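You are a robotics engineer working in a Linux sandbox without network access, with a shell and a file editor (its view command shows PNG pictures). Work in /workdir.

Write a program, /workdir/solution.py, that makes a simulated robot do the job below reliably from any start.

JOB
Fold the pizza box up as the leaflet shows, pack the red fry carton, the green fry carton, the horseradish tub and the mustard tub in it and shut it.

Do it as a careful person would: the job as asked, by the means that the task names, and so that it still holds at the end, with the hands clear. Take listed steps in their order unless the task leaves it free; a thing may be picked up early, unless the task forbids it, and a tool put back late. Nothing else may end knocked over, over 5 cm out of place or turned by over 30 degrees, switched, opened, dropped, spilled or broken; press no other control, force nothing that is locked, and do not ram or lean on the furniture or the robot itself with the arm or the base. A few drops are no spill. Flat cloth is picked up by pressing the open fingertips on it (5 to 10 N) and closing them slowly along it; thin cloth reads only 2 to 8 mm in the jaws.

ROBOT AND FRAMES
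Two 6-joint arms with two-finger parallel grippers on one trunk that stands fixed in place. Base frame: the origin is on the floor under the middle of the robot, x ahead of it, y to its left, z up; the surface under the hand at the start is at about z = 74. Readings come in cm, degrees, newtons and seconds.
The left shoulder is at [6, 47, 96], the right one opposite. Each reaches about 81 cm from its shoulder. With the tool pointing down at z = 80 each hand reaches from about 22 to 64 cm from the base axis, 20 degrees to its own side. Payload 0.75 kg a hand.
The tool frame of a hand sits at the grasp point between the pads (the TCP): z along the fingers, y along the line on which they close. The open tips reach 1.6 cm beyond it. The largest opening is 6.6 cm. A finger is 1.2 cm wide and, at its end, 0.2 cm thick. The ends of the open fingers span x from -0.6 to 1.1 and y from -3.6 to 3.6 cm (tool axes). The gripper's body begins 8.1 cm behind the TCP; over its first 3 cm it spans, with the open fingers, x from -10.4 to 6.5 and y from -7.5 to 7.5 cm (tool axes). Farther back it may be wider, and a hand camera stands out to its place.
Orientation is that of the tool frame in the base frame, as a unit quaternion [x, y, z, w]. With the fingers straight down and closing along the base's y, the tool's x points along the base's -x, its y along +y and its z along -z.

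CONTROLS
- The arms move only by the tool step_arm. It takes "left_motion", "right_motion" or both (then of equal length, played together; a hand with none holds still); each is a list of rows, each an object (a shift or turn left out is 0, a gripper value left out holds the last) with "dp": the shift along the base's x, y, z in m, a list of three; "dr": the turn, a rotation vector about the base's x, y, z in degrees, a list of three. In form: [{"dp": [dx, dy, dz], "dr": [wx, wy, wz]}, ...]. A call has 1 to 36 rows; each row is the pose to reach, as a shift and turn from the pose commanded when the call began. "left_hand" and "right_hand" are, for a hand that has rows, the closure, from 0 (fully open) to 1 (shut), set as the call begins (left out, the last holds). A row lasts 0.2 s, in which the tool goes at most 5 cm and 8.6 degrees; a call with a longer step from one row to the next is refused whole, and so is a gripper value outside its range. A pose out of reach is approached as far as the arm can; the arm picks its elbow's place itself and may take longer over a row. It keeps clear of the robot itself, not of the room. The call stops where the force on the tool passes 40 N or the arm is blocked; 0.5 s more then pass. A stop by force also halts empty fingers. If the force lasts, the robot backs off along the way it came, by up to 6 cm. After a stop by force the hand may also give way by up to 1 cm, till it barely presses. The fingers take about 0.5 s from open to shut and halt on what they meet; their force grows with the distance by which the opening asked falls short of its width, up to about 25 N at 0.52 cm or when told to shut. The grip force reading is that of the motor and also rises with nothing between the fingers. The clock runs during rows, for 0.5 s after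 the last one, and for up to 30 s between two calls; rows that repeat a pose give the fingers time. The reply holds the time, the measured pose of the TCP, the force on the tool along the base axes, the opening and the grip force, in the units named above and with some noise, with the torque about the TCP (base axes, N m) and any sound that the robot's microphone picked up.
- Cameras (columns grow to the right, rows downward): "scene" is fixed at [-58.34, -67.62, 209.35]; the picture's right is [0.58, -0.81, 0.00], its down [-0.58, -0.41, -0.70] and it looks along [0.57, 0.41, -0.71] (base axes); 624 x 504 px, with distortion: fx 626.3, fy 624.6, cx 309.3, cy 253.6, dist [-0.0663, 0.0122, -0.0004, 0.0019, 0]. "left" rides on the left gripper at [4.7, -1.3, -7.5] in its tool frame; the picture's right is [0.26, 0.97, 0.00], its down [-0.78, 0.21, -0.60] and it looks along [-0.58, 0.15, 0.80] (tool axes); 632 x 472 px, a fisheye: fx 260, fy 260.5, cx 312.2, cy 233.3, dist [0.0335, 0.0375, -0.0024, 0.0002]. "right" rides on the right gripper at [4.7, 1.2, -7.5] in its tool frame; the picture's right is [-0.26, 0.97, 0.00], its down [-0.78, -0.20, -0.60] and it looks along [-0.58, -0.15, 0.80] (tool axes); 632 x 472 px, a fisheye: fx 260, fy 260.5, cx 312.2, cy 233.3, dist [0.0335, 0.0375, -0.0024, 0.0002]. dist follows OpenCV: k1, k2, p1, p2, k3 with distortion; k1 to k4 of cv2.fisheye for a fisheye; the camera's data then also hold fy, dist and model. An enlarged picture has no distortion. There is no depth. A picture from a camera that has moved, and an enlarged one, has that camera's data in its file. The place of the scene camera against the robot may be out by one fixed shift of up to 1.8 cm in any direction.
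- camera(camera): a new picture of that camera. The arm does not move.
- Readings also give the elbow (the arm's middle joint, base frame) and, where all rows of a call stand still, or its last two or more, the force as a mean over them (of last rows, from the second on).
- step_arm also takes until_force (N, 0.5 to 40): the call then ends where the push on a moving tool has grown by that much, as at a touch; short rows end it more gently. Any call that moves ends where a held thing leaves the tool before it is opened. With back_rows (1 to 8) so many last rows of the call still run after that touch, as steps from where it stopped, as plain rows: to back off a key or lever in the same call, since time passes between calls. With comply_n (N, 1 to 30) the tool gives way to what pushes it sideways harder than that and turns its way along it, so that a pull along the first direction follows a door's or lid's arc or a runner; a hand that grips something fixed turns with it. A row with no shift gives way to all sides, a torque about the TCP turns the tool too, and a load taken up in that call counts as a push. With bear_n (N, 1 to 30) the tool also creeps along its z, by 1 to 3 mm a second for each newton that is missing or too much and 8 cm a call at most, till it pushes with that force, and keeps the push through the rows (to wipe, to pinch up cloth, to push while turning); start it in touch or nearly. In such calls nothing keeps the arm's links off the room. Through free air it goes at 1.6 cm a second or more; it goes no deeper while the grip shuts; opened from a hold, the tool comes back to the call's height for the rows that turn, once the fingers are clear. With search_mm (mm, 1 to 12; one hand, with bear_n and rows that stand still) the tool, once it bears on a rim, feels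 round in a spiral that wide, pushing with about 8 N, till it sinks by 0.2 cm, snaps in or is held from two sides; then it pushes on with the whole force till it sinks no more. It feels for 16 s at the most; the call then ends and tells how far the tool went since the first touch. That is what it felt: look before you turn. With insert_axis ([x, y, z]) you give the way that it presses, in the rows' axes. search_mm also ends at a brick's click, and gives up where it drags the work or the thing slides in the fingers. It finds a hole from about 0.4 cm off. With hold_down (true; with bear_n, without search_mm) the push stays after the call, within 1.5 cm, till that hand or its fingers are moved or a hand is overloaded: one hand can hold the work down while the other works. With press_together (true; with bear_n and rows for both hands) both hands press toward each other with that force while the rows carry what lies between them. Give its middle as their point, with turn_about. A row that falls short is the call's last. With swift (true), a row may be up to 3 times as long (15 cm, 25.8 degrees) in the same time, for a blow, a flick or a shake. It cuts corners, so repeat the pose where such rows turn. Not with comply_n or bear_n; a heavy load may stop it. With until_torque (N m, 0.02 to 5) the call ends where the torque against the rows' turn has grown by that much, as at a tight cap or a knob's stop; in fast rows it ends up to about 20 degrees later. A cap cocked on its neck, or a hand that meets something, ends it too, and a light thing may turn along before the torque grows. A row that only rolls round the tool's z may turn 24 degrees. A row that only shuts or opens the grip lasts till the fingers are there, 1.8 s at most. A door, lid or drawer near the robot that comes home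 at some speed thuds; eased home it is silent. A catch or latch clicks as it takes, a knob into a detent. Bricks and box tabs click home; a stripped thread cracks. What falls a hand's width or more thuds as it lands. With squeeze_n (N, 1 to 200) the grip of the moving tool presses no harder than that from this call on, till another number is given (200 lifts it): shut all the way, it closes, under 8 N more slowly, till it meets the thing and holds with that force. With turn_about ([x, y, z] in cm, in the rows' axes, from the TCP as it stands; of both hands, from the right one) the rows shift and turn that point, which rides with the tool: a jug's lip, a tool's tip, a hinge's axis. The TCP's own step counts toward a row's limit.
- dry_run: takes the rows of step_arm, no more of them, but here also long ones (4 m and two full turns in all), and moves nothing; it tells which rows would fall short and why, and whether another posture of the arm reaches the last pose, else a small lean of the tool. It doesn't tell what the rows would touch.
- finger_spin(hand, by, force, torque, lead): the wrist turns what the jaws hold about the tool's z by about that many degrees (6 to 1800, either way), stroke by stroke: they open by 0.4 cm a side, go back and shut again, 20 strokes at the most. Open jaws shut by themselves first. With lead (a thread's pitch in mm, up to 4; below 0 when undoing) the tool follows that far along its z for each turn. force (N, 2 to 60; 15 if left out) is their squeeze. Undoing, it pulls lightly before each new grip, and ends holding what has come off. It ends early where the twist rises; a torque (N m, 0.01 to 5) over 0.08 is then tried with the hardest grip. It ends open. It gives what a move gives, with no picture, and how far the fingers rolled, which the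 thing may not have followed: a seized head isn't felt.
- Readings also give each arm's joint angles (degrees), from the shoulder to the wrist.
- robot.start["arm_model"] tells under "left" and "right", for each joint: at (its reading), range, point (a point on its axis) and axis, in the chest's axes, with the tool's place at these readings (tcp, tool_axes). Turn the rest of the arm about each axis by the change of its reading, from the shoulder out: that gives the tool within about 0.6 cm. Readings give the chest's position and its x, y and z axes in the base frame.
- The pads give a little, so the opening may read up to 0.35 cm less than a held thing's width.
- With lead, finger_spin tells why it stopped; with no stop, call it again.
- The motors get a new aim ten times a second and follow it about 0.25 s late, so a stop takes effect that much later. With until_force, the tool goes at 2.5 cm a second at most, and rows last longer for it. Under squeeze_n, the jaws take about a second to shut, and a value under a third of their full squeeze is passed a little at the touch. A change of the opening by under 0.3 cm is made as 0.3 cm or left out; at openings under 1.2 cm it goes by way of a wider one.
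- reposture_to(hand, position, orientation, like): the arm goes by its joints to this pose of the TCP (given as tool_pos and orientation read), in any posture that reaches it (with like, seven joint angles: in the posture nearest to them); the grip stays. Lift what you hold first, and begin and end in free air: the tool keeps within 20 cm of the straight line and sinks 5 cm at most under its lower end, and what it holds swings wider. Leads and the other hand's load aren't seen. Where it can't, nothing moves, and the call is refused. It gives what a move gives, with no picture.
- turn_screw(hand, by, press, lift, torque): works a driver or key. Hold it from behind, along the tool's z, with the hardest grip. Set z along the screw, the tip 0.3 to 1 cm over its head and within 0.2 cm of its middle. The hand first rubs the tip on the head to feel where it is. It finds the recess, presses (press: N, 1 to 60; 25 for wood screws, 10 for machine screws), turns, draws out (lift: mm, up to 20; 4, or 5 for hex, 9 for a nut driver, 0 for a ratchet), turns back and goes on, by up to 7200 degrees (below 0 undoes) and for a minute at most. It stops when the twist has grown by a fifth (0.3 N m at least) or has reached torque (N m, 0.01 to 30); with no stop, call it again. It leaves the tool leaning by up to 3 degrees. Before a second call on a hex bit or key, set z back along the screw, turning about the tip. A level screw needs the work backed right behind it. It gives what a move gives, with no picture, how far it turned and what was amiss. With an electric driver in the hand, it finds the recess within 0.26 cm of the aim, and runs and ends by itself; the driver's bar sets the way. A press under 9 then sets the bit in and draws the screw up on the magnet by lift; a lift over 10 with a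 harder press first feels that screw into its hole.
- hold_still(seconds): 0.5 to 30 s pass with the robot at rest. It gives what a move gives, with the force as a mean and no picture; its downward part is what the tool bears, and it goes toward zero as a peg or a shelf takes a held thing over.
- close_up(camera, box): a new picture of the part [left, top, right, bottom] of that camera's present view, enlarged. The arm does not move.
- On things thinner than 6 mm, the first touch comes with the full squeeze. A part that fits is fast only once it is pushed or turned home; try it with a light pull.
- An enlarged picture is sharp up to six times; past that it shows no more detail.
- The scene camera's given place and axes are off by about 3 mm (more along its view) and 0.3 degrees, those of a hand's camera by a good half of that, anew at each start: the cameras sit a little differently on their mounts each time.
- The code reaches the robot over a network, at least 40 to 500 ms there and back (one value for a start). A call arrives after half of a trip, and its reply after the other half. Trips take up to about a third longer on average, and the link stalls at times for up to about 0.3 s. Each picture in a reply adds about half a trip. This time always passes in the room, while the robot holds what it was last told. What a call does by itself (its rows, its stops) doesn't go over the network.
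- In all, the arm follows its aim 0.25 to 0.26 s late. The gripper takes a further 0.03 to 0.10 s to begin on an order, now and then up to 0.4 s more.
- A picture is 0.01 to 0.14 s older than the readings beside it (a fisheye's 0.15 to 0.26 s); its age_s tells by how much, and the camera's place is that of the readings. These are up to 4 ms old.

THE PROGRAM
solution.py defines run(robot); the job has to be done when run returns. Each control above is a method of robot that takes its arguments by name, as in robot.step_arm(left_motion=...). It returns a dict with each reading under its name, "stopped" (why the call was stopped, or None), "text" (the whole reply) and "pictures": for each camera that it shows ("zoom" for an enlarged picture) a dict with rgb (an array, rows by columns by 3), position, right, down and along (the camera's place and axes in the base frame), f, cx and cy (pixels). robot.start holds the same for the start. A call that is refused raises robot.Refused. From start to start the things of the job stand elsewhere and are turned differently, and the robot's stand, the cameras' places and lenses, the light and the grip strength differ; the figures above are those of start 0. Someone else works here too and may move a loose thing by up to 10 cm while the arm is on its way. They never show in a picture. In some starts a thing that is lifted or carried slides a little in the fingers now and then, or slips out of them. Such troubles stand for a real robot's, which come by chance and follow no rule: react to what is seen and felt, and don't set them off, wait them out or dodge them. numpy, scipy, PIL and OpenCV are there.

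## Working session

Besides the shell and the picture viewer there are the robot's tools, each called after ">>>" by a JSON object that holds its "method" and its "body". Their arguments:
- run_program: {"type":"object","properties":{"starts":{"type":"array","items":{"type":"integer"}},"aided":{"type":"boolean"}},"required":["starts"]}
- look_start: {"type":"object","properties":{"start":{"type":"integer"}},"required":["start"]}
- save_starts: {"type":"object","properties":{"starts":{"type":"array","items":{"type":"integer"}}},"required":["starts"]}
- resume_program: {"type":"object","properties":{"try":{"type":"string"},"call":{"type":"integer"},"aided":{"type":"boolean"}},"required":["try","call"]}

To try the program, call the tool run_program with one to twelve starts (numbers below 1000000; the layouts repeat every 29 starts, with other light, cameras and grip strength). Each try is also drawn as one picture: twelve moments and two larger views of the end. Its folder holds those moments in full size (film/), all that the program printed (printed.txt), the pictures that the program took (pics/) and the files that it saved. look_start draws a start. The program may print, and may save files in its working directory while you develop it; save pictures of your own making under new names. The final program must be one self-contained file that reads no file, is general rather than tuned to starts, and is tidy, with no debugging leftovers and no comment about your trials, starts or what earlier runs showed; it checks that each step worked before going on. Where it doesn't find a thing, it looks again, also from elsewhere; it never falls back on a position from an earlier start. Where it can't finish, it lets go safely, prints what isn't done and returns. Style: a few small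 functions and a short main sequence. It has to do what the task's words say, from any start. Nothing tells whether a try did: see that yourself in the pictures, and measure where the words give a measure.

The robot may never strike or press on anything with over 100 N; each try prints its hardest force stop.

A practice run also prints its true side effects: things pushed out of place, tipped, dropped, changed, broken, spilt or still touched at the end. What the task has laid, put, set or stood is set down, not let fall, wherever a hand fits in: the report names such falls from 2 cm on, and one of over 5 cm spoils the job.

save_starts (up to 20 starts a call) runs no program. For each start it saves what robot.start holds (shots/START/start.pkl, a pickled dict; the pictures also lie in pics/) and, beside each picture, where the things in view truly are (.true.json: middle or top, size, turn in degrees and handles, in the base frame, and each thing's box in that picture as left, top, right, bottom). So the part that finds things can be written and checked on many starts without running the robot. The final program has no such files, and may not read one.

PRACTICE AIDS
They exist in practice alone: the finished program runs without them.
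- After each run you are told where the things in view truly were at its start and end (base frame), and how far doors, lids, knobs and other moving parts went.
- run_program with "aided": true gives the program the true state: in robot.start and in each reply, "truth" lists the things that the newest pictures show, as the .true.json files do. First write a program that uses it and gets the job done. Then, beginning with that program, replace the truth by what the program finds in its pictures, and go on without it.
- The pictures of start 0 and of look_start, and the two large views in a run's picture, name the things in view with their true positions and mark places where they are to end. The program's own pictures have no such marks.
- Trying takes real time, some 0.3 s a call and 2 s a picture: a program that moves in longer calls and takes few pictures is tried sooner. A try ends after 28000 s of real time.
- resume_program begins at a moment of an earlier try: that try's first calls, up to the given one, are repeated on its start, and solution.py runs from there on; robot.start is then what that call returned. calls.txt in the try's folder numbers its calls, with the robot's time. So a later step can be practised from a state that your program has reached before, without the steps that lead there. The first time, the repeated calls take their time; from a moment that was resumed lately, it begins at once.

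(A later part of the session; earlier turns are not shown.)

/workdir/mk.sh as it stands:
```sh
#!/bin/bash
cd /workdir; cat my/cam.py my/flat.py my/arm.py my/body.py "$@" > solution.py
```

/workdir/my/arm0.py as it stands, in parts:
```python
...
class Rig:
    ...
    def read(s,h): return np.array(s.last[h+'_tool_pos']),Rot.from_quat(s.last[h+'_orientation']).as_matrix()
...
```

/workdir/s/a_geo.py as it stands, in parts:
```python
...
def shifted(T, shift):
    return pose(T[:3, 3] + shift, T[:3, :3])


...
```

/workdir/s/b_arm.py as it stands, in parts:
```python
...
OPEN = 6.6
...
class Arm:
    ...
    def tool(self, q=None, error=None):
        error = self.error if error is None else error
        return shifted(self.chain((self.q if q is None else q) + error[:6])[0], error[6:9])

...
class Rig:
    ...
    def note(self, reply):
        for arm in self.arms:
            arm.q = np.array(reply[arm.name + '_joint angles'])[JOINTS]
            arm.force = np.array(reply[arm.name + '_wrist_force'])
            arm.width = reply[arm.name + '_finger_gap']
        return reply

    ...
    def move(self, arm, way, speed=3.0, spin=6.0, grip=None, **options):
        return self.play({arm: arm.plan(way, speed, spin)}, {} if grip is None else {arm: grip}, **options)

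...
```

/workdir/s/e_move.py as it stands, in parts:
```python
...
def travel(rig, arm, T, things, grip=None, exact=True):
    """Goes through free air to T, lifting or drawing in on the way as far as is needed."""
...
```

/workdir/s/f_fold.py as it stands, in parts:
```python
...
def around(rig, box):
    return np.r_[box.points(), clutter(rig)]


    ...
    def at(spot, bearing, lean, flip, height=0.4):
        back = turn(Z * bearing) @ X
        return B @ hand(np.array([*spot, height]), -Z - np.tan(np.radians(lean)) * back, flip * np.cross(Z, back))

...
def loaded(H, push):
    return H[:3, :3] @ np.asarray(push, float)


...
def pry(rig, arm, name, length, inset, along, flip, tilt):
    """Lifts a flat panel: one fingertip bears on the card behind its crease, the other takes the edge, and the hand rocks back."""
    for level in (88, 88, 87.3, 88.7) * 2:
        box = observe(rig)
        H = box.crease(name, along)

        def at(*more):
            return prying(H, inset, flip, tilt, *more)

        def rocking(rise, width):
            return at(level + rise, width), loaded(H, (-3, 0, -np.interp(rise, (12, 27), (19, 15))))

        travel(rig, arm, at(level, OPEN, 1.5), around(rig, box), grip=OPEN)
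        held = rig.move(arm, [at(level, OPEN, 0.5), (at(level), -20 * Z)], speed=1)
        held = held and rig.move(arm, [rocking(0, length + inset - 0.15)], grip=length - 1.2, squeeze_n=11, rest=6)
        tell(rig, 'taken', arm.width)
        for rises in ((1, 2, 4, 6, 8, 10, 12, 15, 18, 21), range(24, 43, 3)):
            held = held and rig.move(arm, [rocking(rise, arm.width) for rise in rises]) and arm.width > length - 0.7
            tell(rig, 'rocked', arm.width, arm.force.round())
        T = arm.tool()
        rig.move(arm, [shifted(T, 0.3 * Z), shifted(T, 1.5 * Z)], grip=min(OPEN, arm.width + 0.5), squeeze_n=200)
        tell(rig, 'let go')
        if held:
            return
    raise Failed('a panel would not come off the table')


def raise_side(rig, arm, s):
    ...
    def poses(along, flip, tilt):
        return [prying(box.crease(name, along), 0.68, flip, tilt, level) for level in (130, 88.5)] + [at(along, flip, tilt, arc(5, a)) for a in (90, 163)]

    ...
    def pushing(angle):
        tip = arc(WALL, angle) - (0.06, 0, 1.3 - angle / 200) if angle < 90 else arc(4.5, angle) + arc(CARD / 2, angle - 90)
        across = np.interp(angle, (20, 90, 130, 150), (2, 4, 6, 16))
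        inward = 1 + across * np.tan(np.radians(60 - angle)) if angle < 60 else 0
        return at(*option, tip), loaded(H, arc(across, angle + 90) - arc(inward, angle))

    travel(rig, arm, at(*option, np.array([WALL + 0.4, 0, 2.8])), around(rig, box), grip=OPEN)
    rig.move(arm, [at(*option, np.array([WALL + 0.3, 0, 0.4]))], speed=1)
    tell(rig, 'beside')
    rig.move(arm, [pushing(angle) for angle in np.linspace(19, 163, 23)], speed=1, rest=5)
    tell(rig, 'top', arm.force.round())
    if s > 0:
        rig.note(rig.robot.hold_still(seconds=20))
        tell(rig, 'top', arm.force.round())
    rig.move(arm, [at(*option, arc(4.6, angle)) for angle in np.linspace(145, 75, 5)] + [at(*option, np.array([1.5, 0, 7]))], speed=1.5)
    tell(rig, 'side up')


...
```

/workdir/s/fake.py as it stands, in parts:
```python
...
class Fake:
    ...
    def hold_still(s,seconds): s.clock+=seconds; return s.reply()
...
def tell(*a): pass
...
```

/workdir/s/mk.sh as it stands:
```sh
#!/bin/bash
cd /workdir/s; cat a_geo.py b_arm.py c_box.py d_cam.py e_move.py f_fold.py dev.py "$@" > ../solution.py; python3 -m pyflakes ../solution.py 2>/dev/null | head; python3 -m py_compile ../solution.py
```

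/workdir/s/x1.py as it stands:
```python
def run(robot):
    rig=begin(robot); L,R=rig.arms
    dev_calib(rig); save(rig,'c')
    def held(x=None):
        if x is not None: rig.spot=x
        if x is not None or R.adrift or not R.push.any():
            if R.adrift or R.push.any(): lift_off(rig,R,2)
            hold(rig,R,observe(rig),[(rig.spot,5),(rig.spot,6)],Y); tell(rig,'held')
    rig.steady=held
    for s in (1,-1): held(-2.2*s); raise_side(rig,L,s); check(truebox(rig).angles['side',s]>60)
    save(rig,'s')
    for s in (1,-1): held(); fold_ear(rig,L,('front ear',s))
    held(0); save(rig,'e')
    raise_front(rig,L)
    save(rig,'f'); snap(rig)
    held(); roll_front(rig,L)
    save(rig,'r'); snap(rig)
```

>>> {"method": "run_program", "body": {"starts": [5,10], "aided": true}}

```text
start 5: the program crashed; ended at 121 s after 48 calls; force stops 1, the hardest at 40 N; side effects: fry box is still touched; picture: runs/047_start5/film.png
truly, at the start (base frame, cm): pizza box middle [41.1, 10.1, 74.1], turned -168.0 degrees; red fry carton middle [51.9, -34.3, 75.2], turned -29.0 degrees; pizza box inside top [41.2, 9.9, 74.3], turned -168.0 degrees; green fry carton middle [68.0, -22.2, 75.2], turned 116.0 degrees; horseradish tub middle [34.0, 35.9, 75.3], turned -116.0 degrees; mustard tub middle [47.6, 41.4, 75.3], turned 103.0 degrees; pizza box front wall middle [38.6, 22.1, 74.1], turned to -0.0 degrees (shut 90.0, open 0.0); pizza box wall top middle [38.0, 25.1, 74.1], turned to -0.0 degrees (shut 90.0, open 0.0); pizza box inner wall middle [37.4, 27.9, 74.1], turned to -0.0 degrees (shut 90.0, open 0.0); pizza box left front ear middle [50.2, 24.5, 74.1], turned to -0.0 degrees (shut 90.0, open 0.0); pizza box right front ear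 middle [27.1, 19.6, 74.1], turned to -0.0 degrees (shut 90.0, open 0.0); pizza box right back ear middle [32.1, -4.3, 74.1], turned to 0.0 degrees (shut 90.0, open 0.0); pizza box left side middle [52.7, 12.5, 74.1], turned to 0.0 degrees (shut 90.0, open 0.0); pizza box right lid wing middle [35.6, -16.1, 74.1], turned to 0.0 degrees (shut 90.0, open 0.0); pizza box right side middle [29.6, 7.6, 74.1], turned to 0.0 degrees (shut 90.0, open 0.0); pizza box back wall middle [43.7, -2.0, 74.1], turned to -0.0 degrees (shut 90.0, open 0.0)
truly, at the end (base frame, cm): pizza box middle [40.4, 10.3, 74.1], turned -164.0 degrees; red fry carton middle [51.9, -34.3, 75.2], turned -29.0 degrees; pizza box inside top [40.5, 10.1, 74.3], turned -164.0 degrees; green fry carton middle [68.0, -22.2, 75.2], turned 116.0 degrees; horseradish tub middle [34.0, 35.9, 75.3], turned -116.0 degrees; mustard tub middle [47.6, 41.4, 75.3], turned 103.0 degrees; pizza box back wall middle [43.9, -1.5, 74.2], turned to 0.1 degrees (shut 90.0, open 0.0); pizza box left front ear middle [48.3, 25.3, 74.9], turned to -0.4 degrees (shut 90.0, open 0.0); pizza box left side middle [51.7, 13.6, 75.0], turned to 17.5 degrees (shut 90.0, open 0.0); pizza box right back ear middle [33.1, -3.7, 77.0], turned to -45.1 degrees (shut 90.0, open 0.0); pizza box right side middle [31.9, 7.9, 76.8], turned to 96.6 degrees (shut 90.0, open 0.0); pizza box front wall middle [37.0, 22.2, 74.2], turned to 0.6 degrees (shut 90.0, open 0.0); pizza box left back ear middle [55.1, 1.8, 75.0], turned to 0.4 degrees (shut 90.0, open 0.0); pizza box wall top middle [36.2, 25.0, 74.2], turned to -0.4 degrees (shut 90.0, open 0.0); pizza box lid middle [47.1, -12.9, 74.2], turned to -0.1 degrees (shut 90.0, open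 0.0); pizza box inner wall middle [35.4, 27.8, 74.2], turned to -0.4 degrees (shut 90.0, open 0.0)
truly, parts that move: pizza box front wall turns from 90 (shut) to 0 (open) degrees: -0 at the start, -0 to 0.6 on the way, 0.6 at the end; pizza box wall top turns from 90 (shut) to 0 (open) degrees: -0 at the start, -0.4 to -0 on the way, -0.4 at the end; pizza box inner wall turns from 90 (shut) to 0 (open) degrees: -0 at the start, -0.4 to -0 on the way, -0.4 at the end; pizza box left front ear turns from 90 (shut) to 0 (open) degrees: -0 at the start, -0.4 to 0.1 on the way, -0.4 at the end; pizza box right front ear turns from 90 (shut) to 0 (open) degrees: -0 at the start, -78.8 to -0 on the way, -45.2 at the end; pizza box right back ear turns from 90 (shut) to 0 (open) degrees: 0 at the start, -78.9 to 0.1 on the way, -45.1 at the end; pizza box left side turns from 90 (shut) to 0 (open) degrees: 0 at the start, 0 to 45.6 on the way, 17.5 at the end; pizza box right lid wing turns from 90 (shut) to 0 (open) degrees: 0 at the start, 0 to 0 on the way, 0 at the end
Traceback (most recent call last):
  File "solution.py", line 685, in run
    for s in (1,-1): held(-2.2*s); raise_side(rig,L,s); check(truebox(rig).angles['side',s]>60)
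                                   ~~~~~~~~~~^^^^^^^^^
  File "solution.py", line 511, in raise_side
    travel(rig, arm, at(*option, np.array([WALL + 0.4, 0, 2.8])), around(rig, box), grip=OPEN)
    ~~~~~~^^^^^^^^^^^^^^^^^^^^^^^^^^^^^^^^^^^^^^^^^^^^^^^^^^^^^^^^^^^^^^^^^^^^^^^^^^^^^^^^^^^^
  File "solution.py", line 403, in travel
    raise Failed(f'the {arm.name} arm was stopped on its way')
<run_path>.Failed: the left arm was stopped on its way

start 10: the program crashed; ended at 143 s after 51 calls; force stops 0; side effects: fry box is still touched; picture: runs/047_start10/film.png
truly, at the start (base frame, cm): pizza box middle [39.8, 7.1, 74.1], turned 174.0 degrees; red fry carton middle [46.9, -33.6, 75.2], turned -67.0 degrees; pizza box inside top [39.8, 7.0, 74.3], turned 174.0 degrees; green fry carton middle [64.3, -25.5, 75.2], turned -145.0 degrees; horseradish tub middle [37.9, 39.4, 75.3], turned 161.0 degrees; mustard tub middle [61.9, 28.0, 75.3], turned 138.0 degrees; pizza box lid middle [37.2, -16.9, 74.1], turned to 0.0 degrees (shut 90.0, open 0.0); pizza box right lid wing middle [26.4, -16.0, 74.1], turned to 0.0 degrees (shut 90.0, open 0.0); pizza box back wall middle [38.4, -5.1, 74.1], turned to -0.0 degrees (shut 90.0, open 0.0); pizza box right back ear middle [26.7, -3.8, 74.1], turned to 0.0 degrees (shut 90.0, open 0.0); pizza box right front ear middle [29.4, 20.6, 74.1], turned to -0.0 degrees (shut 90.0, open 0.0); pizza box lid flap middle [35.9, -28.1, 74.1], turned to 0.0 degrees (shut 90.0, open 0.0); pizza box right side middle [28.0, 8.4, 74.1], turned to -0.0 degrees (shut 90.0, open 0.0); pizza box left lid wing middle [47.8, -18.4, 74.1], turned to 0.0 degrees (shut 90.0, open 0.0); pizza box front wall middle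 [41.1, 19.4, 74.1], turned to -0.0 degrees (shut 90.0, open 0.0); pizza box wall top middle [41.5, 22.3, 74.1], turned to -0.0 degrees (shut 90.0, open 0.0)
truly, at the end (base frame, cm): pizza box middle [38.8, 8.1, 74.1], turned 180.0 degrees; red fry carton middle [46.9, -33.6, 75.2], turned -67.0 degrees; pizza box inside top [38.8, 7.9, 74.3], turned 180.0 degrees; green fry carton middle [64.3, -25.5, 75.2], turned -145.0 degrees; horseradish tub middle [37.9, 39.4, 75.3], turned 161.0 degrees; mustard tub middle [61.9, 28.0, 75.3], turned 138.0 degrees; pizza box back wall middle [38.7, -4.3, 74.1], turned to 0.2 degrees (shut 90.0, open 0.0); pizza box left side middle [48.3, 8.0, 76.8], turned to 82.7 degrees (shut 90.0, open 0.0); pizza box left front ear middle [49.9, 19.8, 76.6], turned to -32.4 degrees (shut 90.0, open 0.0); pizza box right back ear middle [27.8, -3.3, 77.0], turned to -45.1 degrees (shut 90.0, open 0.0); pizza box right side middle [29.9, 8.1, 76.8], turned to 96.6 degrees (shut 90.0, open 0.0); pizza box left back ear middle [49.8, -3.8, 76.6], turned to -32.4 degrees (shut 90.0, open 0.0); pizza box front wall middle [38.8, 20.4, 74.2], turned to 0.1 degrees (shut 90.0, open 0.0); pizza box wall top middle [38.9, 23.4, 74.2], turned to -0.0 degrees (shut 90.0, open 0.0); pizza box lid middle [38.7, -16.1, 74.2], turned to -0.1 degrees (shut 90.0, open 0.0); pizza box inner wall middle [38.9, 26.3, 74.2], turned to -0.0 degrees (shut 90.0, open 0.0)
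truly, parts that move: pizza box lid turns from 90 (shut) to 0 (open) degrees: 0 at the start, -0.2 to 0 on the way, -0.1 at the end; pizza box right lid wing turns from 90 (shut) to 0 (open) degrees: 0 at the start, 0 to 0 on the way, 0 at the end; pizza box back wall turns from 90 (shut) to 0 (open) degrees: -0 at the start, -0 to 0.2 on the way, 0.2 at the end; pizza box right back ear turns from 90 (shut) to 0 (open) degrees: 0 at the start, -78.9 to 0.1 on the way, -45.1 at the end; pizza box right front ear turns from 90 (shut) to 0 (open) degrees: -0 at the start, -78.9 to -0 on the way, -45.1 at the end; pizza box lid flap turns from 90 (shut) to 0 (open) degrees: 0 at the start, 0 to 0 on the way, 0 at the end; pizza box right side turns from 90 (shut) to 0 (open) degrees: -0 at the start, -0 to 161.6 on the way, 96.6 at the end; pizza box left lid wing turns from 90 (shut) to 0 (open) degrees: 0 at the start, 0 to 0 on the way, 0 at the end
Traceback (most recent call last):
  File "solution.py", line 687, in run
    for s in (1,-1): held(); fold_ear(rig,L,('front ear',s))
                             ~~~~~~~~^^^^^^^^^^^^^^^^^^^^^^^
  File "solution.py", line 583, in fold_ear
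    _, (flip,) = choose(rig, [arm], [(1,), (-1,)], lambda flip: [endwise(H, 3.4, a, end, flip) for a in (start, 50, 100, 157)], around(rig, box))
                 ~~~~~~^^^^^^^^^^^^^^^^^^^^^^^^^^^^^^^^^^^^^^^^^^^^^^^^^^^^^^^^^^^^^^^^^^^^^^^^^^^^^^^^^^^^^^^^^^^^^^^^^^^^^^^^^^^^^^^^^^^^^^^^^^
  File "solution.py", line 366, in choose
    raise Failed('no posture reaches the work')
<run_path>.Failed: no posture reaches the work
```

```bash
cd /workdir/runs; for r in 047*; do echo $r; tail -n +4 $r/res.txt | grep -vE "taken|held|hold|let go|beside"; done
```

```text
047_start10
side (-7, 1, 0)
[16 40s] rocked 5.74 [-18.  10.  28.] | 39.8 7.1 74.1 174.0  S+=23
[17 42s] rocked 5.54 [-20.  11.  31.] | 39.8 7.1 74.1 174.0  S+=44
[22 57s] top [-11.   5.  22.] | 40.0 7.1 74.1 173.0  S+=161 FE+=-79 BE+=-79
[23 77s] top [-9.  3. 24.] | 40.1 7.1 74.1 173.0  S+=162 FE+=-79 BE+=-79
[24 80s] side up | 40.1 7.1 74.1 173.0  S+=97 FE+=-45 BE+=-45
side (7, 1, 5)
[35 105s] rocked 5.74 [13. -6. 10.] | 39.8 7.3 74.1 174.0  S+=97 FE+=-45 BE+=-45 S-=22
[36 107s] rocked 3.95 [ 6. -1.  7.] | 39.7 7.3 74.1 174.0  S+=97 FE+=-45 BE+=-45 S-=13
[43 122s] rocked 5.43 [14. -6. 13.] | 39.6 7.4 74.1 175.0  S+=97 FE+=-45 BE+=-45 S-=35
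[44 124s] rocked 4.73 [ 9. -3. 10.] | 39.5 7.5 74.1 176.0  S+=97 FE+=-45 BE+=-45 S-=55
[50 140s] top [ 2.  3. 24.] | 38.8 8.1 74.1 180.0  S+=97 FE+=-45 BE+=-45 S-=152 FE-=-45 BE-=-45
[51 143s] side up | 38.8 8.1 74.1 180.0  S+=97 FE+=-45 BE+=-45 S-=83 FE-=-32 BE-=-32
saved s 40_7 at call 51
047_start5
side (-7, -1, -5)
[18 38s] rocked 5.99 [-16.   4.  27.] | 41.2 10.1 74.1 -168.0  S+=23
[19 40s] rocked 5.74 [-17.   4.  31.] | 41.2 10.1 74.1 -168.0  S+=46
[24 54s] top [-14.   3.  27.] | 41.5 10.0 74.1 -170.0  S+=162 FE+=-79 BE+=-79
[25 74s] top [-10.   1.  26.] | 41.6 10.0 74.1 -170.0  S+=162 FE+=-79 BE+=-79
[26 77s] side up | 41.6 10.0 74.1 -170.0  S+=97 FE+=-45 BE+=-45
side (7, 1, 5)
[37 97s] rocked 5.92 [13. -4. 14.] | 41.4 9.9 74.1 -169.0  S+=97 FE+=-45 BE+=-45 S-=22
[38 99s] rocked 3.91 [-6.  5. 22.] | 41.4 9.8 74.1 -169.0  S+=97 FE+=-45 BE+=-45 S-=5
[45 114s] rocked 5.45 [14. -2. 10.] | 41.3 9.9 74.1 -169.0  S+=97 FE+=-45 BE+=-45 S-=27
[46 116s] rocked 4.91 [ 6.  2. 20.] | 41.1 9.9 74.1 -168.0  S+=97 FE+=-45 BE+=-45 S-=46
STOP stopped in row 8 (right hand): the force on the tool passed its limit at 40 N (the readings are from after the
```

```bash
cd /workdir/runs; tail -n 7 047_start5/log.txt | cut -c1-200; ls 047_start5/film; tail -n 8 047_start5/calls.txt
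```

```text
42 106.7 l [51.7  18.82 76.87] e[ 0.   0.  -0.3  0.1  0.2  0. ] F[ 6. -4. -3.] w6.59 | r [40.57  2.56 75.68] e[ 0.   0.1  0.1 -1.  -1.4  1.8] F[ 0. -1. 18.] w6.59 | 
43 108.8 l [51.53 19.1  75.76] e[-0.2  0.3 -0.   0.4 -0.1 -0.2] F[ 2. -2. 20.] w6.57 | r [40.61  2.58 75.68] e[ 0.   0.1  0.1 -0.9 -1.5  1.7] F[-0.  1. 16.] w6.58 | 
44 111.1 l [51.06 19.05 75.81] e[-0.3  0.3  0.   0.6  0.3 -0. ] F[ 5.  1. 12.] w6.01 | r [40.57  2.56 75.68] e[ 0.   0.1  0.1 -1.  -1.4  1.8] F[-1.  1. 18.] w6.59 | 
45 114.2 l [50.37 18.94 76.83] e[-0.3  0.3  0.  -0.1  1.1  1.2] F[14. -2. 10.] w5.45 | r [40.54  2.55 75.68] e[-0.   0.1  0.1 -1.  -1.3  1.7] F[-1. -1. 18.] w6.59 | 
46 116.2 l [49.33 18.85 77.32] e[-0.1  0.5  0.  -1.7  1.6  1.8] F[ 6.  2. 20.] w4.91 | r [40.51  2.53 75.66] e[-0.1  0.   0.1 -1.1 -1.3  1.8] F[-0. -0. 18.] w6.59 | 
47 118.3 l [48.98 19.34 78.13] e[-0.4  0.5 -0.7 -0.1  1.2  0.4] F[  8.  -8. -14.] w5.47 | r [40.36  2.67 75.85] e[-0.2  0.2  0.3 -1.  -1.7  2.6] F[-3. -1. 20.] w6.59 | 
48 120.8 l [50.03 20.26 80.12] e[ -0.2   0.7   1.6  12.5 -19.4   3.4] F[ 5. -5. -0.] w6.59 | r [40.41  2.64 75.79] e[-0.2  0.2  0.2 -0.9 -1.3  2. ] F[3. 3. 1.] w6.59 | stopped in row 8 (right hand): t
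00_0s.png
01_8s.png
02_23s.png
03_30s.png
04_42s.png
05_54s.png
06_81s.png
07_88s.png
08_99s.png
09_105s.png
10_118s.png
11_121s.png
41 105.7 s step_arm
42 106.7 s step_arm
43 108.8 s step_arm
44 111.1 s step_arm
45 114.2 s step_arm
46 116.2 s step_arm
47 118.3 s step_arm
48 120.8 s step_arm
```

View /workdir/runs/047_start5/film.png

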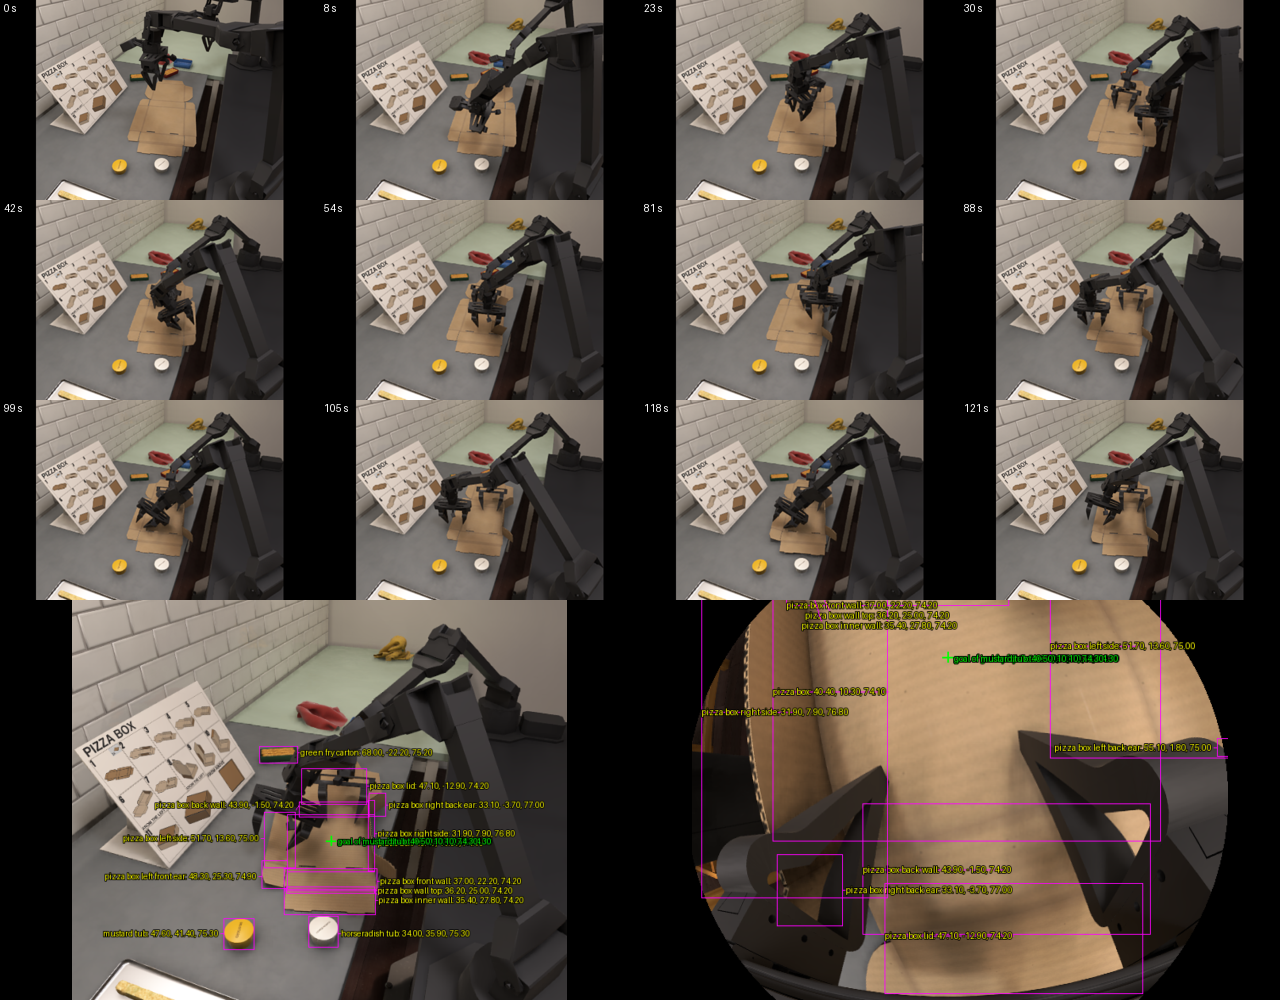

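```bash
cd /workdir/s && python3 - <<'E'
s=open('f_fold.py').read()
a=s.index("        def rocking("); b=s.index("        tell(rig, 'let go')")
s=s[:a]+'''        def rocking(rise, width, press):
            return at(level + rise, width), loaded(H, (-3, 0, -press))

        travel(rig, arm, at(level, OPEN, 1.5), around(rig, box), grip=OPEN)
        held = rig.move(arm, [at(level, OPEN, 0.5), (at(level), -19 * Z)], speed=1)
        held = held and rig.move(arm, [rocking(0, length + inset - 0.15, 19)], grip=length - 1.2, squeeze_n=11, rest=6)
        tell(rig, 'taken', arm.width)
        for rises in ((1, 2, 4, 6, 8, 10, 12, 15, 18, 21), range(24, 43, 3)):
            press = 18 if rises[0] == 1 or np.linalg.norm(arm.force) < 27 else 11
            held = held and rig.move(arm, [rocking(rise, arm.width, press) for rise in rises]) and arm.width > length - 0.7
            tell(rig, 'rocked', arm.width, arm.force.round())
        if held:
            rig.move(arm, [rocking(rise, arm.width, 7) for rise in (38, 33, 28)])
            rig.move(arm, [at(level + 24, OPEN, 0.6), at(level, OPEN, 0.7)], grip=OPEN, squeeze_n=200)
        else:
            rig.move(arm, [shifted(arm.tool(), 1.5 * Z)], grip=OPEN, squeeze_n=200)
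'''+s[b:]
s=s.replace("np.interp(angle, (20, 90, 130, 150), (2, 4, 6, 16))","np.interp(angle, (20, 90, 130), (2, 4, 6))").replace("np.linspace(19, 163, 23)","np.linspace(19, 141, 20)").replace("for a in (90, 163)]","for a in (90, 141)]").replace("np.linspace(145, 75, 5)","np.linspace(130, 75, 5)")
s=s.replace("    if s > 0:\n        rig.note(rig.robot.hold_still(seconds=20))\n        tell(rig, 'top', arm.force.round())","    for _ in range(1 if s > 0 else 2):\n        rig.note(rig.robot.hold_still(seconds=30))\n        tell(rig, 'top', arm.force.round())")
open('f_fold.py','w').write(s)
E
./mk.sh x1.py && python3 fake.py 5 10 | tail -1; rm -f res.txt
```

```text
10 ok 256 cpu 3.1
```

>>> {"method": "run_program", "body": {"starts": [5,10], "aided": true}}

```text
start 5: the program crashed; ended at 210 s after 55 calls; force stops 0; side effects: fry box is still touched; picture: runs/048_start5/film.png
truly, at the start (base frame, cm): pizza box middle [41.1, 10.1, 74.1], turned -168.0 degrees; red fry carton middle [51.9, -34.3, 75.2], turned -29.0 degrees; pizza box inside top [41.2, 9.9, 74.3], turned -168.0 degrees; green fry carton middle [68.0, -22.2, 75.2], turned 116.0 degrees; horseradish tub middle [34.0, 35.9, 75.3], turned -116.0 degrees; mustard tub middle [47.6, 41.4, 75.3], turned 103.0 degrees; pizza box front wall middle [38.6, 22.1, 74.1], turned to -0.0 degrees (shut 90.0, open 0.0); pizza box wall top middle [38.0, 25.1, 74.1], turned to -0.0 degrees (shut 90.0, open 0.0); pizza box inner wall middle [37.4, 27.9, 74.1], turned to -0.0 degrees (shut 90.0, open 0.0); pizza box left front ear middle [50.2, 24.5, 74.1], turned to -0.0 degrees (shut 90.0, open 0.0); pizza box right front ear middle [27.1, 19.6, 74.1], turned to -0.0 degrees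 (shut 90.0, open 0.0); pizza box right back ear middle [32.1, -4.3, 74.1], turned to 0.0 degrees (shut 90.0, open 0.0); pizza box left side middle [52.7, 12.5, 74.1], turned to 0.0 degrees (shut 90.0, open 0.0); pizza box right lid wing middle [35.6, -16.1, 74.1], turned to 0.0 degrees (shut 90.0, open 0.0); pizza box right side middle [29.6, 7.6, 74.1], turned to 0.0 degrees (shut 90.0, open 0.0); pizza box back wall middle [43.7, -2.0, 74.1], turned to -0.0 degrees (shut 90.0, open 0.0)
truly, at the end (base frame, cm): pizza box middle [40.4, 10.3, 74.1], turned -163.0 degrees; red fry carton middle [51.9, -34.3, 75.2], turned -29.0 degrees; pizza box inside top [40.4, 10.2, 74.3], turned -163.0 degrees; green fry carton middle [68.0, -22.2, 75.2], turned 116.0 degrees; horseradish tub middle [34.0, 35.9, 75.3], turned -116.0 degrees; mustard tub middle [47.6, 41.4, 75.3], turned 103.0 degrees; pizza box back wall middle [43.9, -1.5, 74.2], turned to 0.2 degrees (shut 90.0, open 0.0); pizza box left front ear middle [45.9, 24.8, 76.8], turned to -0.8 degrees (shut 90.0, open 0.0); pizza box left side middle [49.5, 13.1, 76.8], turned to 82.2 degrees (shut 90.0, open 0.0); pizza box right back ear middle [34.4, -4.2, 76.8], turned to -13.3 degrees (shut 90.0, open 0.0); pizza box right side middle [31.5, 7.6, 76.8], turned to 87.6 degrees (shut 90.0, open 0.0); pizza box left back ear middle [53.1, 1.4, 76.8], turned to -0.8 degrees (shut 90.0, open 0.0); pizza box front wall middle [36.8, 22.1, 74.2], turned to 0.2 degrees (shut 90.0, open 0.0); pizza box wall top middle [35.9, 25.0, 74.2], turned to -0.1 degrees (shut 90.0, open 0.0); pizza box lid middle [47.4, -12.8, 74.2], turned to -0.2 degrees (shut 90.0, open 0.0); pizza box inner wall middle [35.0, 27.8, 74.2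], turned to -0.0 degrees (shut 90.0, open 0.0)
truly, parts that move: pizza box front wall turns from 90 (shut) to 0 (open) degrees: -0 at the start, -0 to 0.6 on the way, 0.2 at the end; pizza box wall top turns from 90 (shut) to 0 (open) degrees: -0 at the start, -0.1 to -0 on the way, -0.1 at the end; pizza box inner wall turns from 90 (shut) to 0 (open) degrees: -0 at the start, -0 to -0 on the way, -0 at the end; pizza box left front ear turns from 90 (shut) to 0 (open) degrees: -0 at the start, -7.1 to 0.1 on the way, -0.8 at the end; pizza box right front ear turns from 90 (shut) to 0 (open) degrees: -0 at the start, -28.4 to -0 on the way, -13.4 at the end; pizza box right back ear turns from 90 (shut) to 0 (open) degrees: 0 at the start, -28.3 to 0.1 on the way, -13.3 at the end; pizza box left side turns from 90 (shut) to 0 (open) degrees: 0 at the start, 0 to 138.1 on the way, 82.2 at the end; pizza box right lid wing turns from 90 (shut) to 0 (open) degrees: 0 at the start, 0 to 0 on the way, 0 at the end
Traceback (most recent call last):
  File "solution.py", line 691, in run
    for s in (1,-1): held(); fold_ear(rig,L,('front ear',s))
                             ~~~~~~~~^^^^^^^^^^^^^^^^^^^^^^^
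  File "solution.py", line 587, in fold_ear
    _, (flip,) = choose(rig, [arm], [(1,), (-1,)], lambda flip: [endwise(H, 3.4, a, end, flip) for a in (start, 50, 100, 157)], around(rig, box))
                 ~~~~~~^^^^^^^^^^^^^^^^^^^^^^^^^^^^^^^^^^^^^^^^^^^^^^^^^^^^^^^^^^^^^^^^^^^^^^^^^^^^^^^^^^^^^^^^^^^^^^^^^^^^^^^^^^^^^^^^^^^^^^^^^^
  File "solution.py", line 366, in choose
    raise Failed('no posture reaches the work')
<run_path>.Failed: no posture reaches the work

start 10: the program crashed; ended at 227 s after 58 calls; force stops 0; side effects: fry box is still touched; fry box right front ear is still touched; fry box right side is still touched; picture: runs/048_start10/film.png
truly, at the start (base frame, cm): pizza box middle [39.8, 7.1, 74.1], turned 174.0 degrees; red fry carton middle [46.9, -33.6, 75.2], turned -67.0 degrees; pizza box inside top [39.8, 7.0, 74.3], turned 174.0 degrees; green fry carton middle [64.3, -25.5, 75.2], turned -145.0 degrees; horseradish tub middle [37.9, 39.4, 75.3], turned 161.0 degrees; mustard tub middle [61.9, 28.0, 75.3], turned 138.0 degrees; pizza box lid middle [37.2, -16.9, 74.1], turned to 0.0 degrees (shut 90.0, open 0.0); pizza box right lid wing middle [26.4, -16.0, 74.1], turned to 0.0 degrees (shut 90.0, open 0.0); pizza box back wall middle [38.4, -5.1, 74.1], turned to -0.0 degrees (shut 90.0, open 0.0); pizza box right back ear middle [26.7, -3.8, 74.1], turned to 0.0 degrees (shut 90.0, open 0.0); pizza box right front ear middle [29.4, 20.6, 74.1], turned to -0.0 degrees (shut 90.0, open 0.0); pizza box lid flap middle [35.9, -28.1, 74.1], turned to 0.0 degrees (shut 90.0, open 0.0); pizza box right side middle [28.0, 8.4, 74.1], turned to -0.0 degrees (shut 90.0, open 0.0); pizza box left lid wing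 middle [47.8, -18.4, 74.1], turned to 0.0 degrees (shut 90.0, open 0.0); pizza box front wall middle [41.1, 19.4, 74.1], turned to -0.0 degrees (shut 90.0, open 0.0); pizza box wall top middle [41.5, 22.3, 74.1], turned to -0.0 degrees (shut 90.0, open 0.0)
truly, at the end (base frame, cm): pizza box middle [39.0, 8.0, 74.1], turned 179.0 degrees; red fry carton middle [46.9, -33.6, 75.2], turned -67.0 degrees; pizza box inside top [39.0, 7.8, 74.3], turned 179.0 degrees; green fry carton middle [64.3, -25.5, 75.2], turned -145.0 degrees; horseradish tub middle [37.9, 39.4, 75.3], turned 161.0 degrees; mustard tub middle [61.9, 28.0, 75.3], turned 138.0 degrees; pizza box right front ear middle [31.4, 15.0, 76.8], turned to 150.0 degrees (shut 90.0, open 0.0); pizza box back wall middle [38.7, -4.3, 74.1], turned to 0.1 degrees (shut 90.0, open 0.0); pizza box right side middle [29.8, 8.2, 76.8], turned to 88.5 degrees (shut 90.0, open 0.0); pizza box right back ear middle [29.2, -4.0, 76.8], turned to -6.6 degrees (shut 90.0, open 0.0); pizza box front wall middle [39.3, 20.3, 74.2], turned to 0.1 degrees (shut 90.0, open 0.0); pizza box left back ear middle [48.4, -4.5, 76.8], turned to -0.6 degrees (shut 90.0, open 0.0); pizza box wall top middle [39.4, 23.3, 74.2], turned to -0.0 degrees (shut 90.0, open 0.0); pizza box left side middle [48.6, 7.8, 76.8], turned to 79.9 degrees (shut 90.0, open 0.0); pizza box inner wall middle [39.4, 26.3, 74.2], turned to -0.0 degrees (shut 90.0, open 0.0); pizza box lid middle [38.5, -16.1, 74.2], turned to -0.1 degrees (shut 90.0, open 0.0)
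truly, parts that move: pizza box lid turns from 90 (shut) to 0 (open) degrees: 0 at the start, -0.2 to 0 on the way, -0.1 at the end; pizza box right lid wing turns from 90 (shut) to 0 (open) degrees: 0 at the start, 0 to 0 on the way, 0 at the end; pizza box back wall turns from 90 (shut) to 0 (open) degrees: -0 at the start, -0 to 0.2 on the way, 0.1 at the end; pizza box right back ear turns from 90 (shut) to 0 (open) degrees: 0 at the start, -18.1 to 0.1 on the way, -6.6 at the end; pizza box right front ear turns from 90 (shut) to 0 (open) degrees: -0 at the start, -18.1 to 150 on the way, 150 at the end; pizza box lid flap turns from 90 (shut) to 0 (open) degrees: 0 at the start, 0 to 0 on the way, 0 at the end; pizza box right side turns from 90 (shut) to 0 (open) degrees: -0 at the start, -0 to 142.7 on the way, 88.5 at the end; pizza box left lid wing turns from 90 (shut) to 0 (open) degrees: 0 at the start, 0 to 0 on the way, 0 at the end
Traceback (most recent call last):
  File "solution.py", line 691, in run
    for s in (1,-1): held(); fold_ear(rig,L,('front ear',s))
                             ~~~~~~~~^^^^^^^^^^^^^^^^^^^^^^^
  File "solution.py", line 596, in fold_ear
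    rig.move(arm, [endwise(H, 3.4, a, end, flip) for a in np.linspace(157, 90, 10)[1:]], spin=7.5)
    ~~~~~~~~^^^^^^^^^^^^^^^^^^^^^^^^^^^^^^^^^^^^^^^^^^^^^^^^^^^^^^^^^^^^^^^^^^^^^^^^^^^^^^^^^^^^^^
  File "solution.py", line 212, in move
    return self.play({arm: arm.plan(way, speed, spin)}, {} if grip is None else {arm: grip}, **options)
           ~~~~~~~~~^^^^^^^^^^^^^^^^^^^^^^^^^^^^^^^^^^^^^^^^^^^^^^^^^^^^^^^^^^^^^^^^^^^^^^^^^^^^^^^^^^^
  File "solution.py", line 204, in play
    reply = self.note(self.robot.step_arm(**options))
                      ~~~~~~~~~~~~~~~~~~~^^^^^^^^^^^
  File "solution.py", line 620, in f
    s.n+=1; return s.see(getattr(s.r,k)(**kw))
                         ~~~~~~~~~~~~~~^^^^^^
Refused: row 1 steps farther than a row can; nothing moved
```

```bash
cd /workdir/runs; for r in 048*; do echo $r; tail -n +4 $r/res.txt | grep -vE "taken|held|hold|let go|beside"; done
```

```text
048_start10
side (-5, 1, -5)
[17 41s] rocked 5.74 [-17.   8.  28.] | 39.8 7.1 74.1 174.0  S+=23
[18 44s] rocked 5.54 [-17.   9.  25.] | 39.8 7.1 74.1 174.0  S+=46
[23 56s] top [-10.   5.   8.] | 40.2 7.2 74.1 172.0  S+=141 FE+=-12 BE+=-12
[24 87s] top [-7.  2.  8.] | 40.3 7.1 74.1 172.0  S+=143 FE+=-18 BE+=-18
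[25 89s] side up | 40.3 7.1 74.1 172.0  S+=85 FE+=-7 BE+=-7
side (7, 1, 5)
[33 110s] rocked 5.77 [15. -6. 17.] | 40.1 7.2 74.1 172.0  S+=85 FE+=-7 BE+=-7 S-=23
[34 113s] rocked 3.89 [-3.  5. 22.] | 40.2 7.2 74.1 172.0  S+=85 FE+=-7 BE+=-7 S-=7
[40 127s] rocked 5.74 [16. -6. 16.] | 40.1 7.2 74.1 173.0  S+=85 FE+=-7 BE+=-7 S-=31
[41 130s] rocked 4.96 [10. -2. 10.] | 40.0 7.3 74.1 173.0  S+=85 FE+=-7 BE+=-7 S-=50
[48 145s] top [ 9. -2.  1.] | 39.1 8.0 74.1 178.0  S+=85 FE+=-7 BE+=-7 S-=134
[49 176s] top [6. 1. 1.] | 39.0 8.0 74.1 179.0  S+=85 FE+=-7 BE+=-7 S-=134
[50 206s] top [4. 1. 1.] | 39.0 8.0 74.1 179.0  S+=85 FE+=-7 BE+=-7 S-=134
[51 208s] side up | 39.0 8.0 74.1 179.0  S+=85 FE+=-7 BE+=-7 S-=80
saved s 40_7 at call 51
[56 220s] ear pinched 0.36 | 39.0 8.0 74.1 179.0  S+=89 FE+=-2 BE+=-7 S-=80
[57 227s] ear top 0.31 | 39.0 8.0 74.1 179.0  S+=88 FE+=150 BE+=-7 S-=80
048_start5
side (-3, 1, 0)
[17 42s] rocked 5.88 [-16.   7.  26.] | 41.2 10.1 74.1 -168.0  S+=22
[18 45s] rocked 5.61 [-15.   6.  25.] | 41.2 10.1 74.1 -168.0  S+=46
[25 59s] top [-12.   7.  10.] | 41.4 10.0 74.1 -169.0  S+=144 FE+=-21 BE+=-21
[26 89s] top [-8.  3.  9.] | 41.5 10.0 74.1 -169.0  S+=147 FE+=-28 BE+=-28
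[27 92s] side up | 41.5 10.0 74.1 -169.0  S+=88 FE+=-14 BE+=-13
side (7, 1, 5)
[36 114s] rocked 5.74 [13. -5. 12.] | 41.2 10.1 74.1 -167.0  S+=88 FE+=-14 BE+=-13 S-=22
[37 116s] rocked 3.95 [-3.  4. 22.] | 41.2 10.1 74.1 -167.0  S+=88 FE+=-14 BE+=-13 S-=5
[44 130s] rocked 5.56 [16. -5. 14.] | 41.1 10.1 74.1 -167.0  S+=88 FE+=-14 BE+=-13 S-=28
[45 132s] rocked 4.93 [10.  0. 21.] | 41.0 10.1 74.1 -166.0  S+=88 FE+=-14 BE+=-13 S-=46
[52 147s] top [8. 0. 4.] | 40.5 10.4 74.1 -164.0  S+=88 FE+=-13 BE+=-13 S-=137 FE-=-4 BE-=-4
[53 178s] top [5. 1. 4.] | 40.4 10.4 74.1 -163.0  S+=88 FE+=-13 BE+=-13 S-=138 FE-=-7 BE-=-7
[54 208s] top [4. 3. 4.] | 40.4 10.3 74.1 -163.0  S+=88 FE+=-13 BE+=-13 S-=138 FE-=-7 BE-=-7
[55 210s] side up | 40.4 10.3 74.1 -163.0  S+=88 FE+=-13 BE+=-13 S-=82
saved s 41_10 at call 55
```

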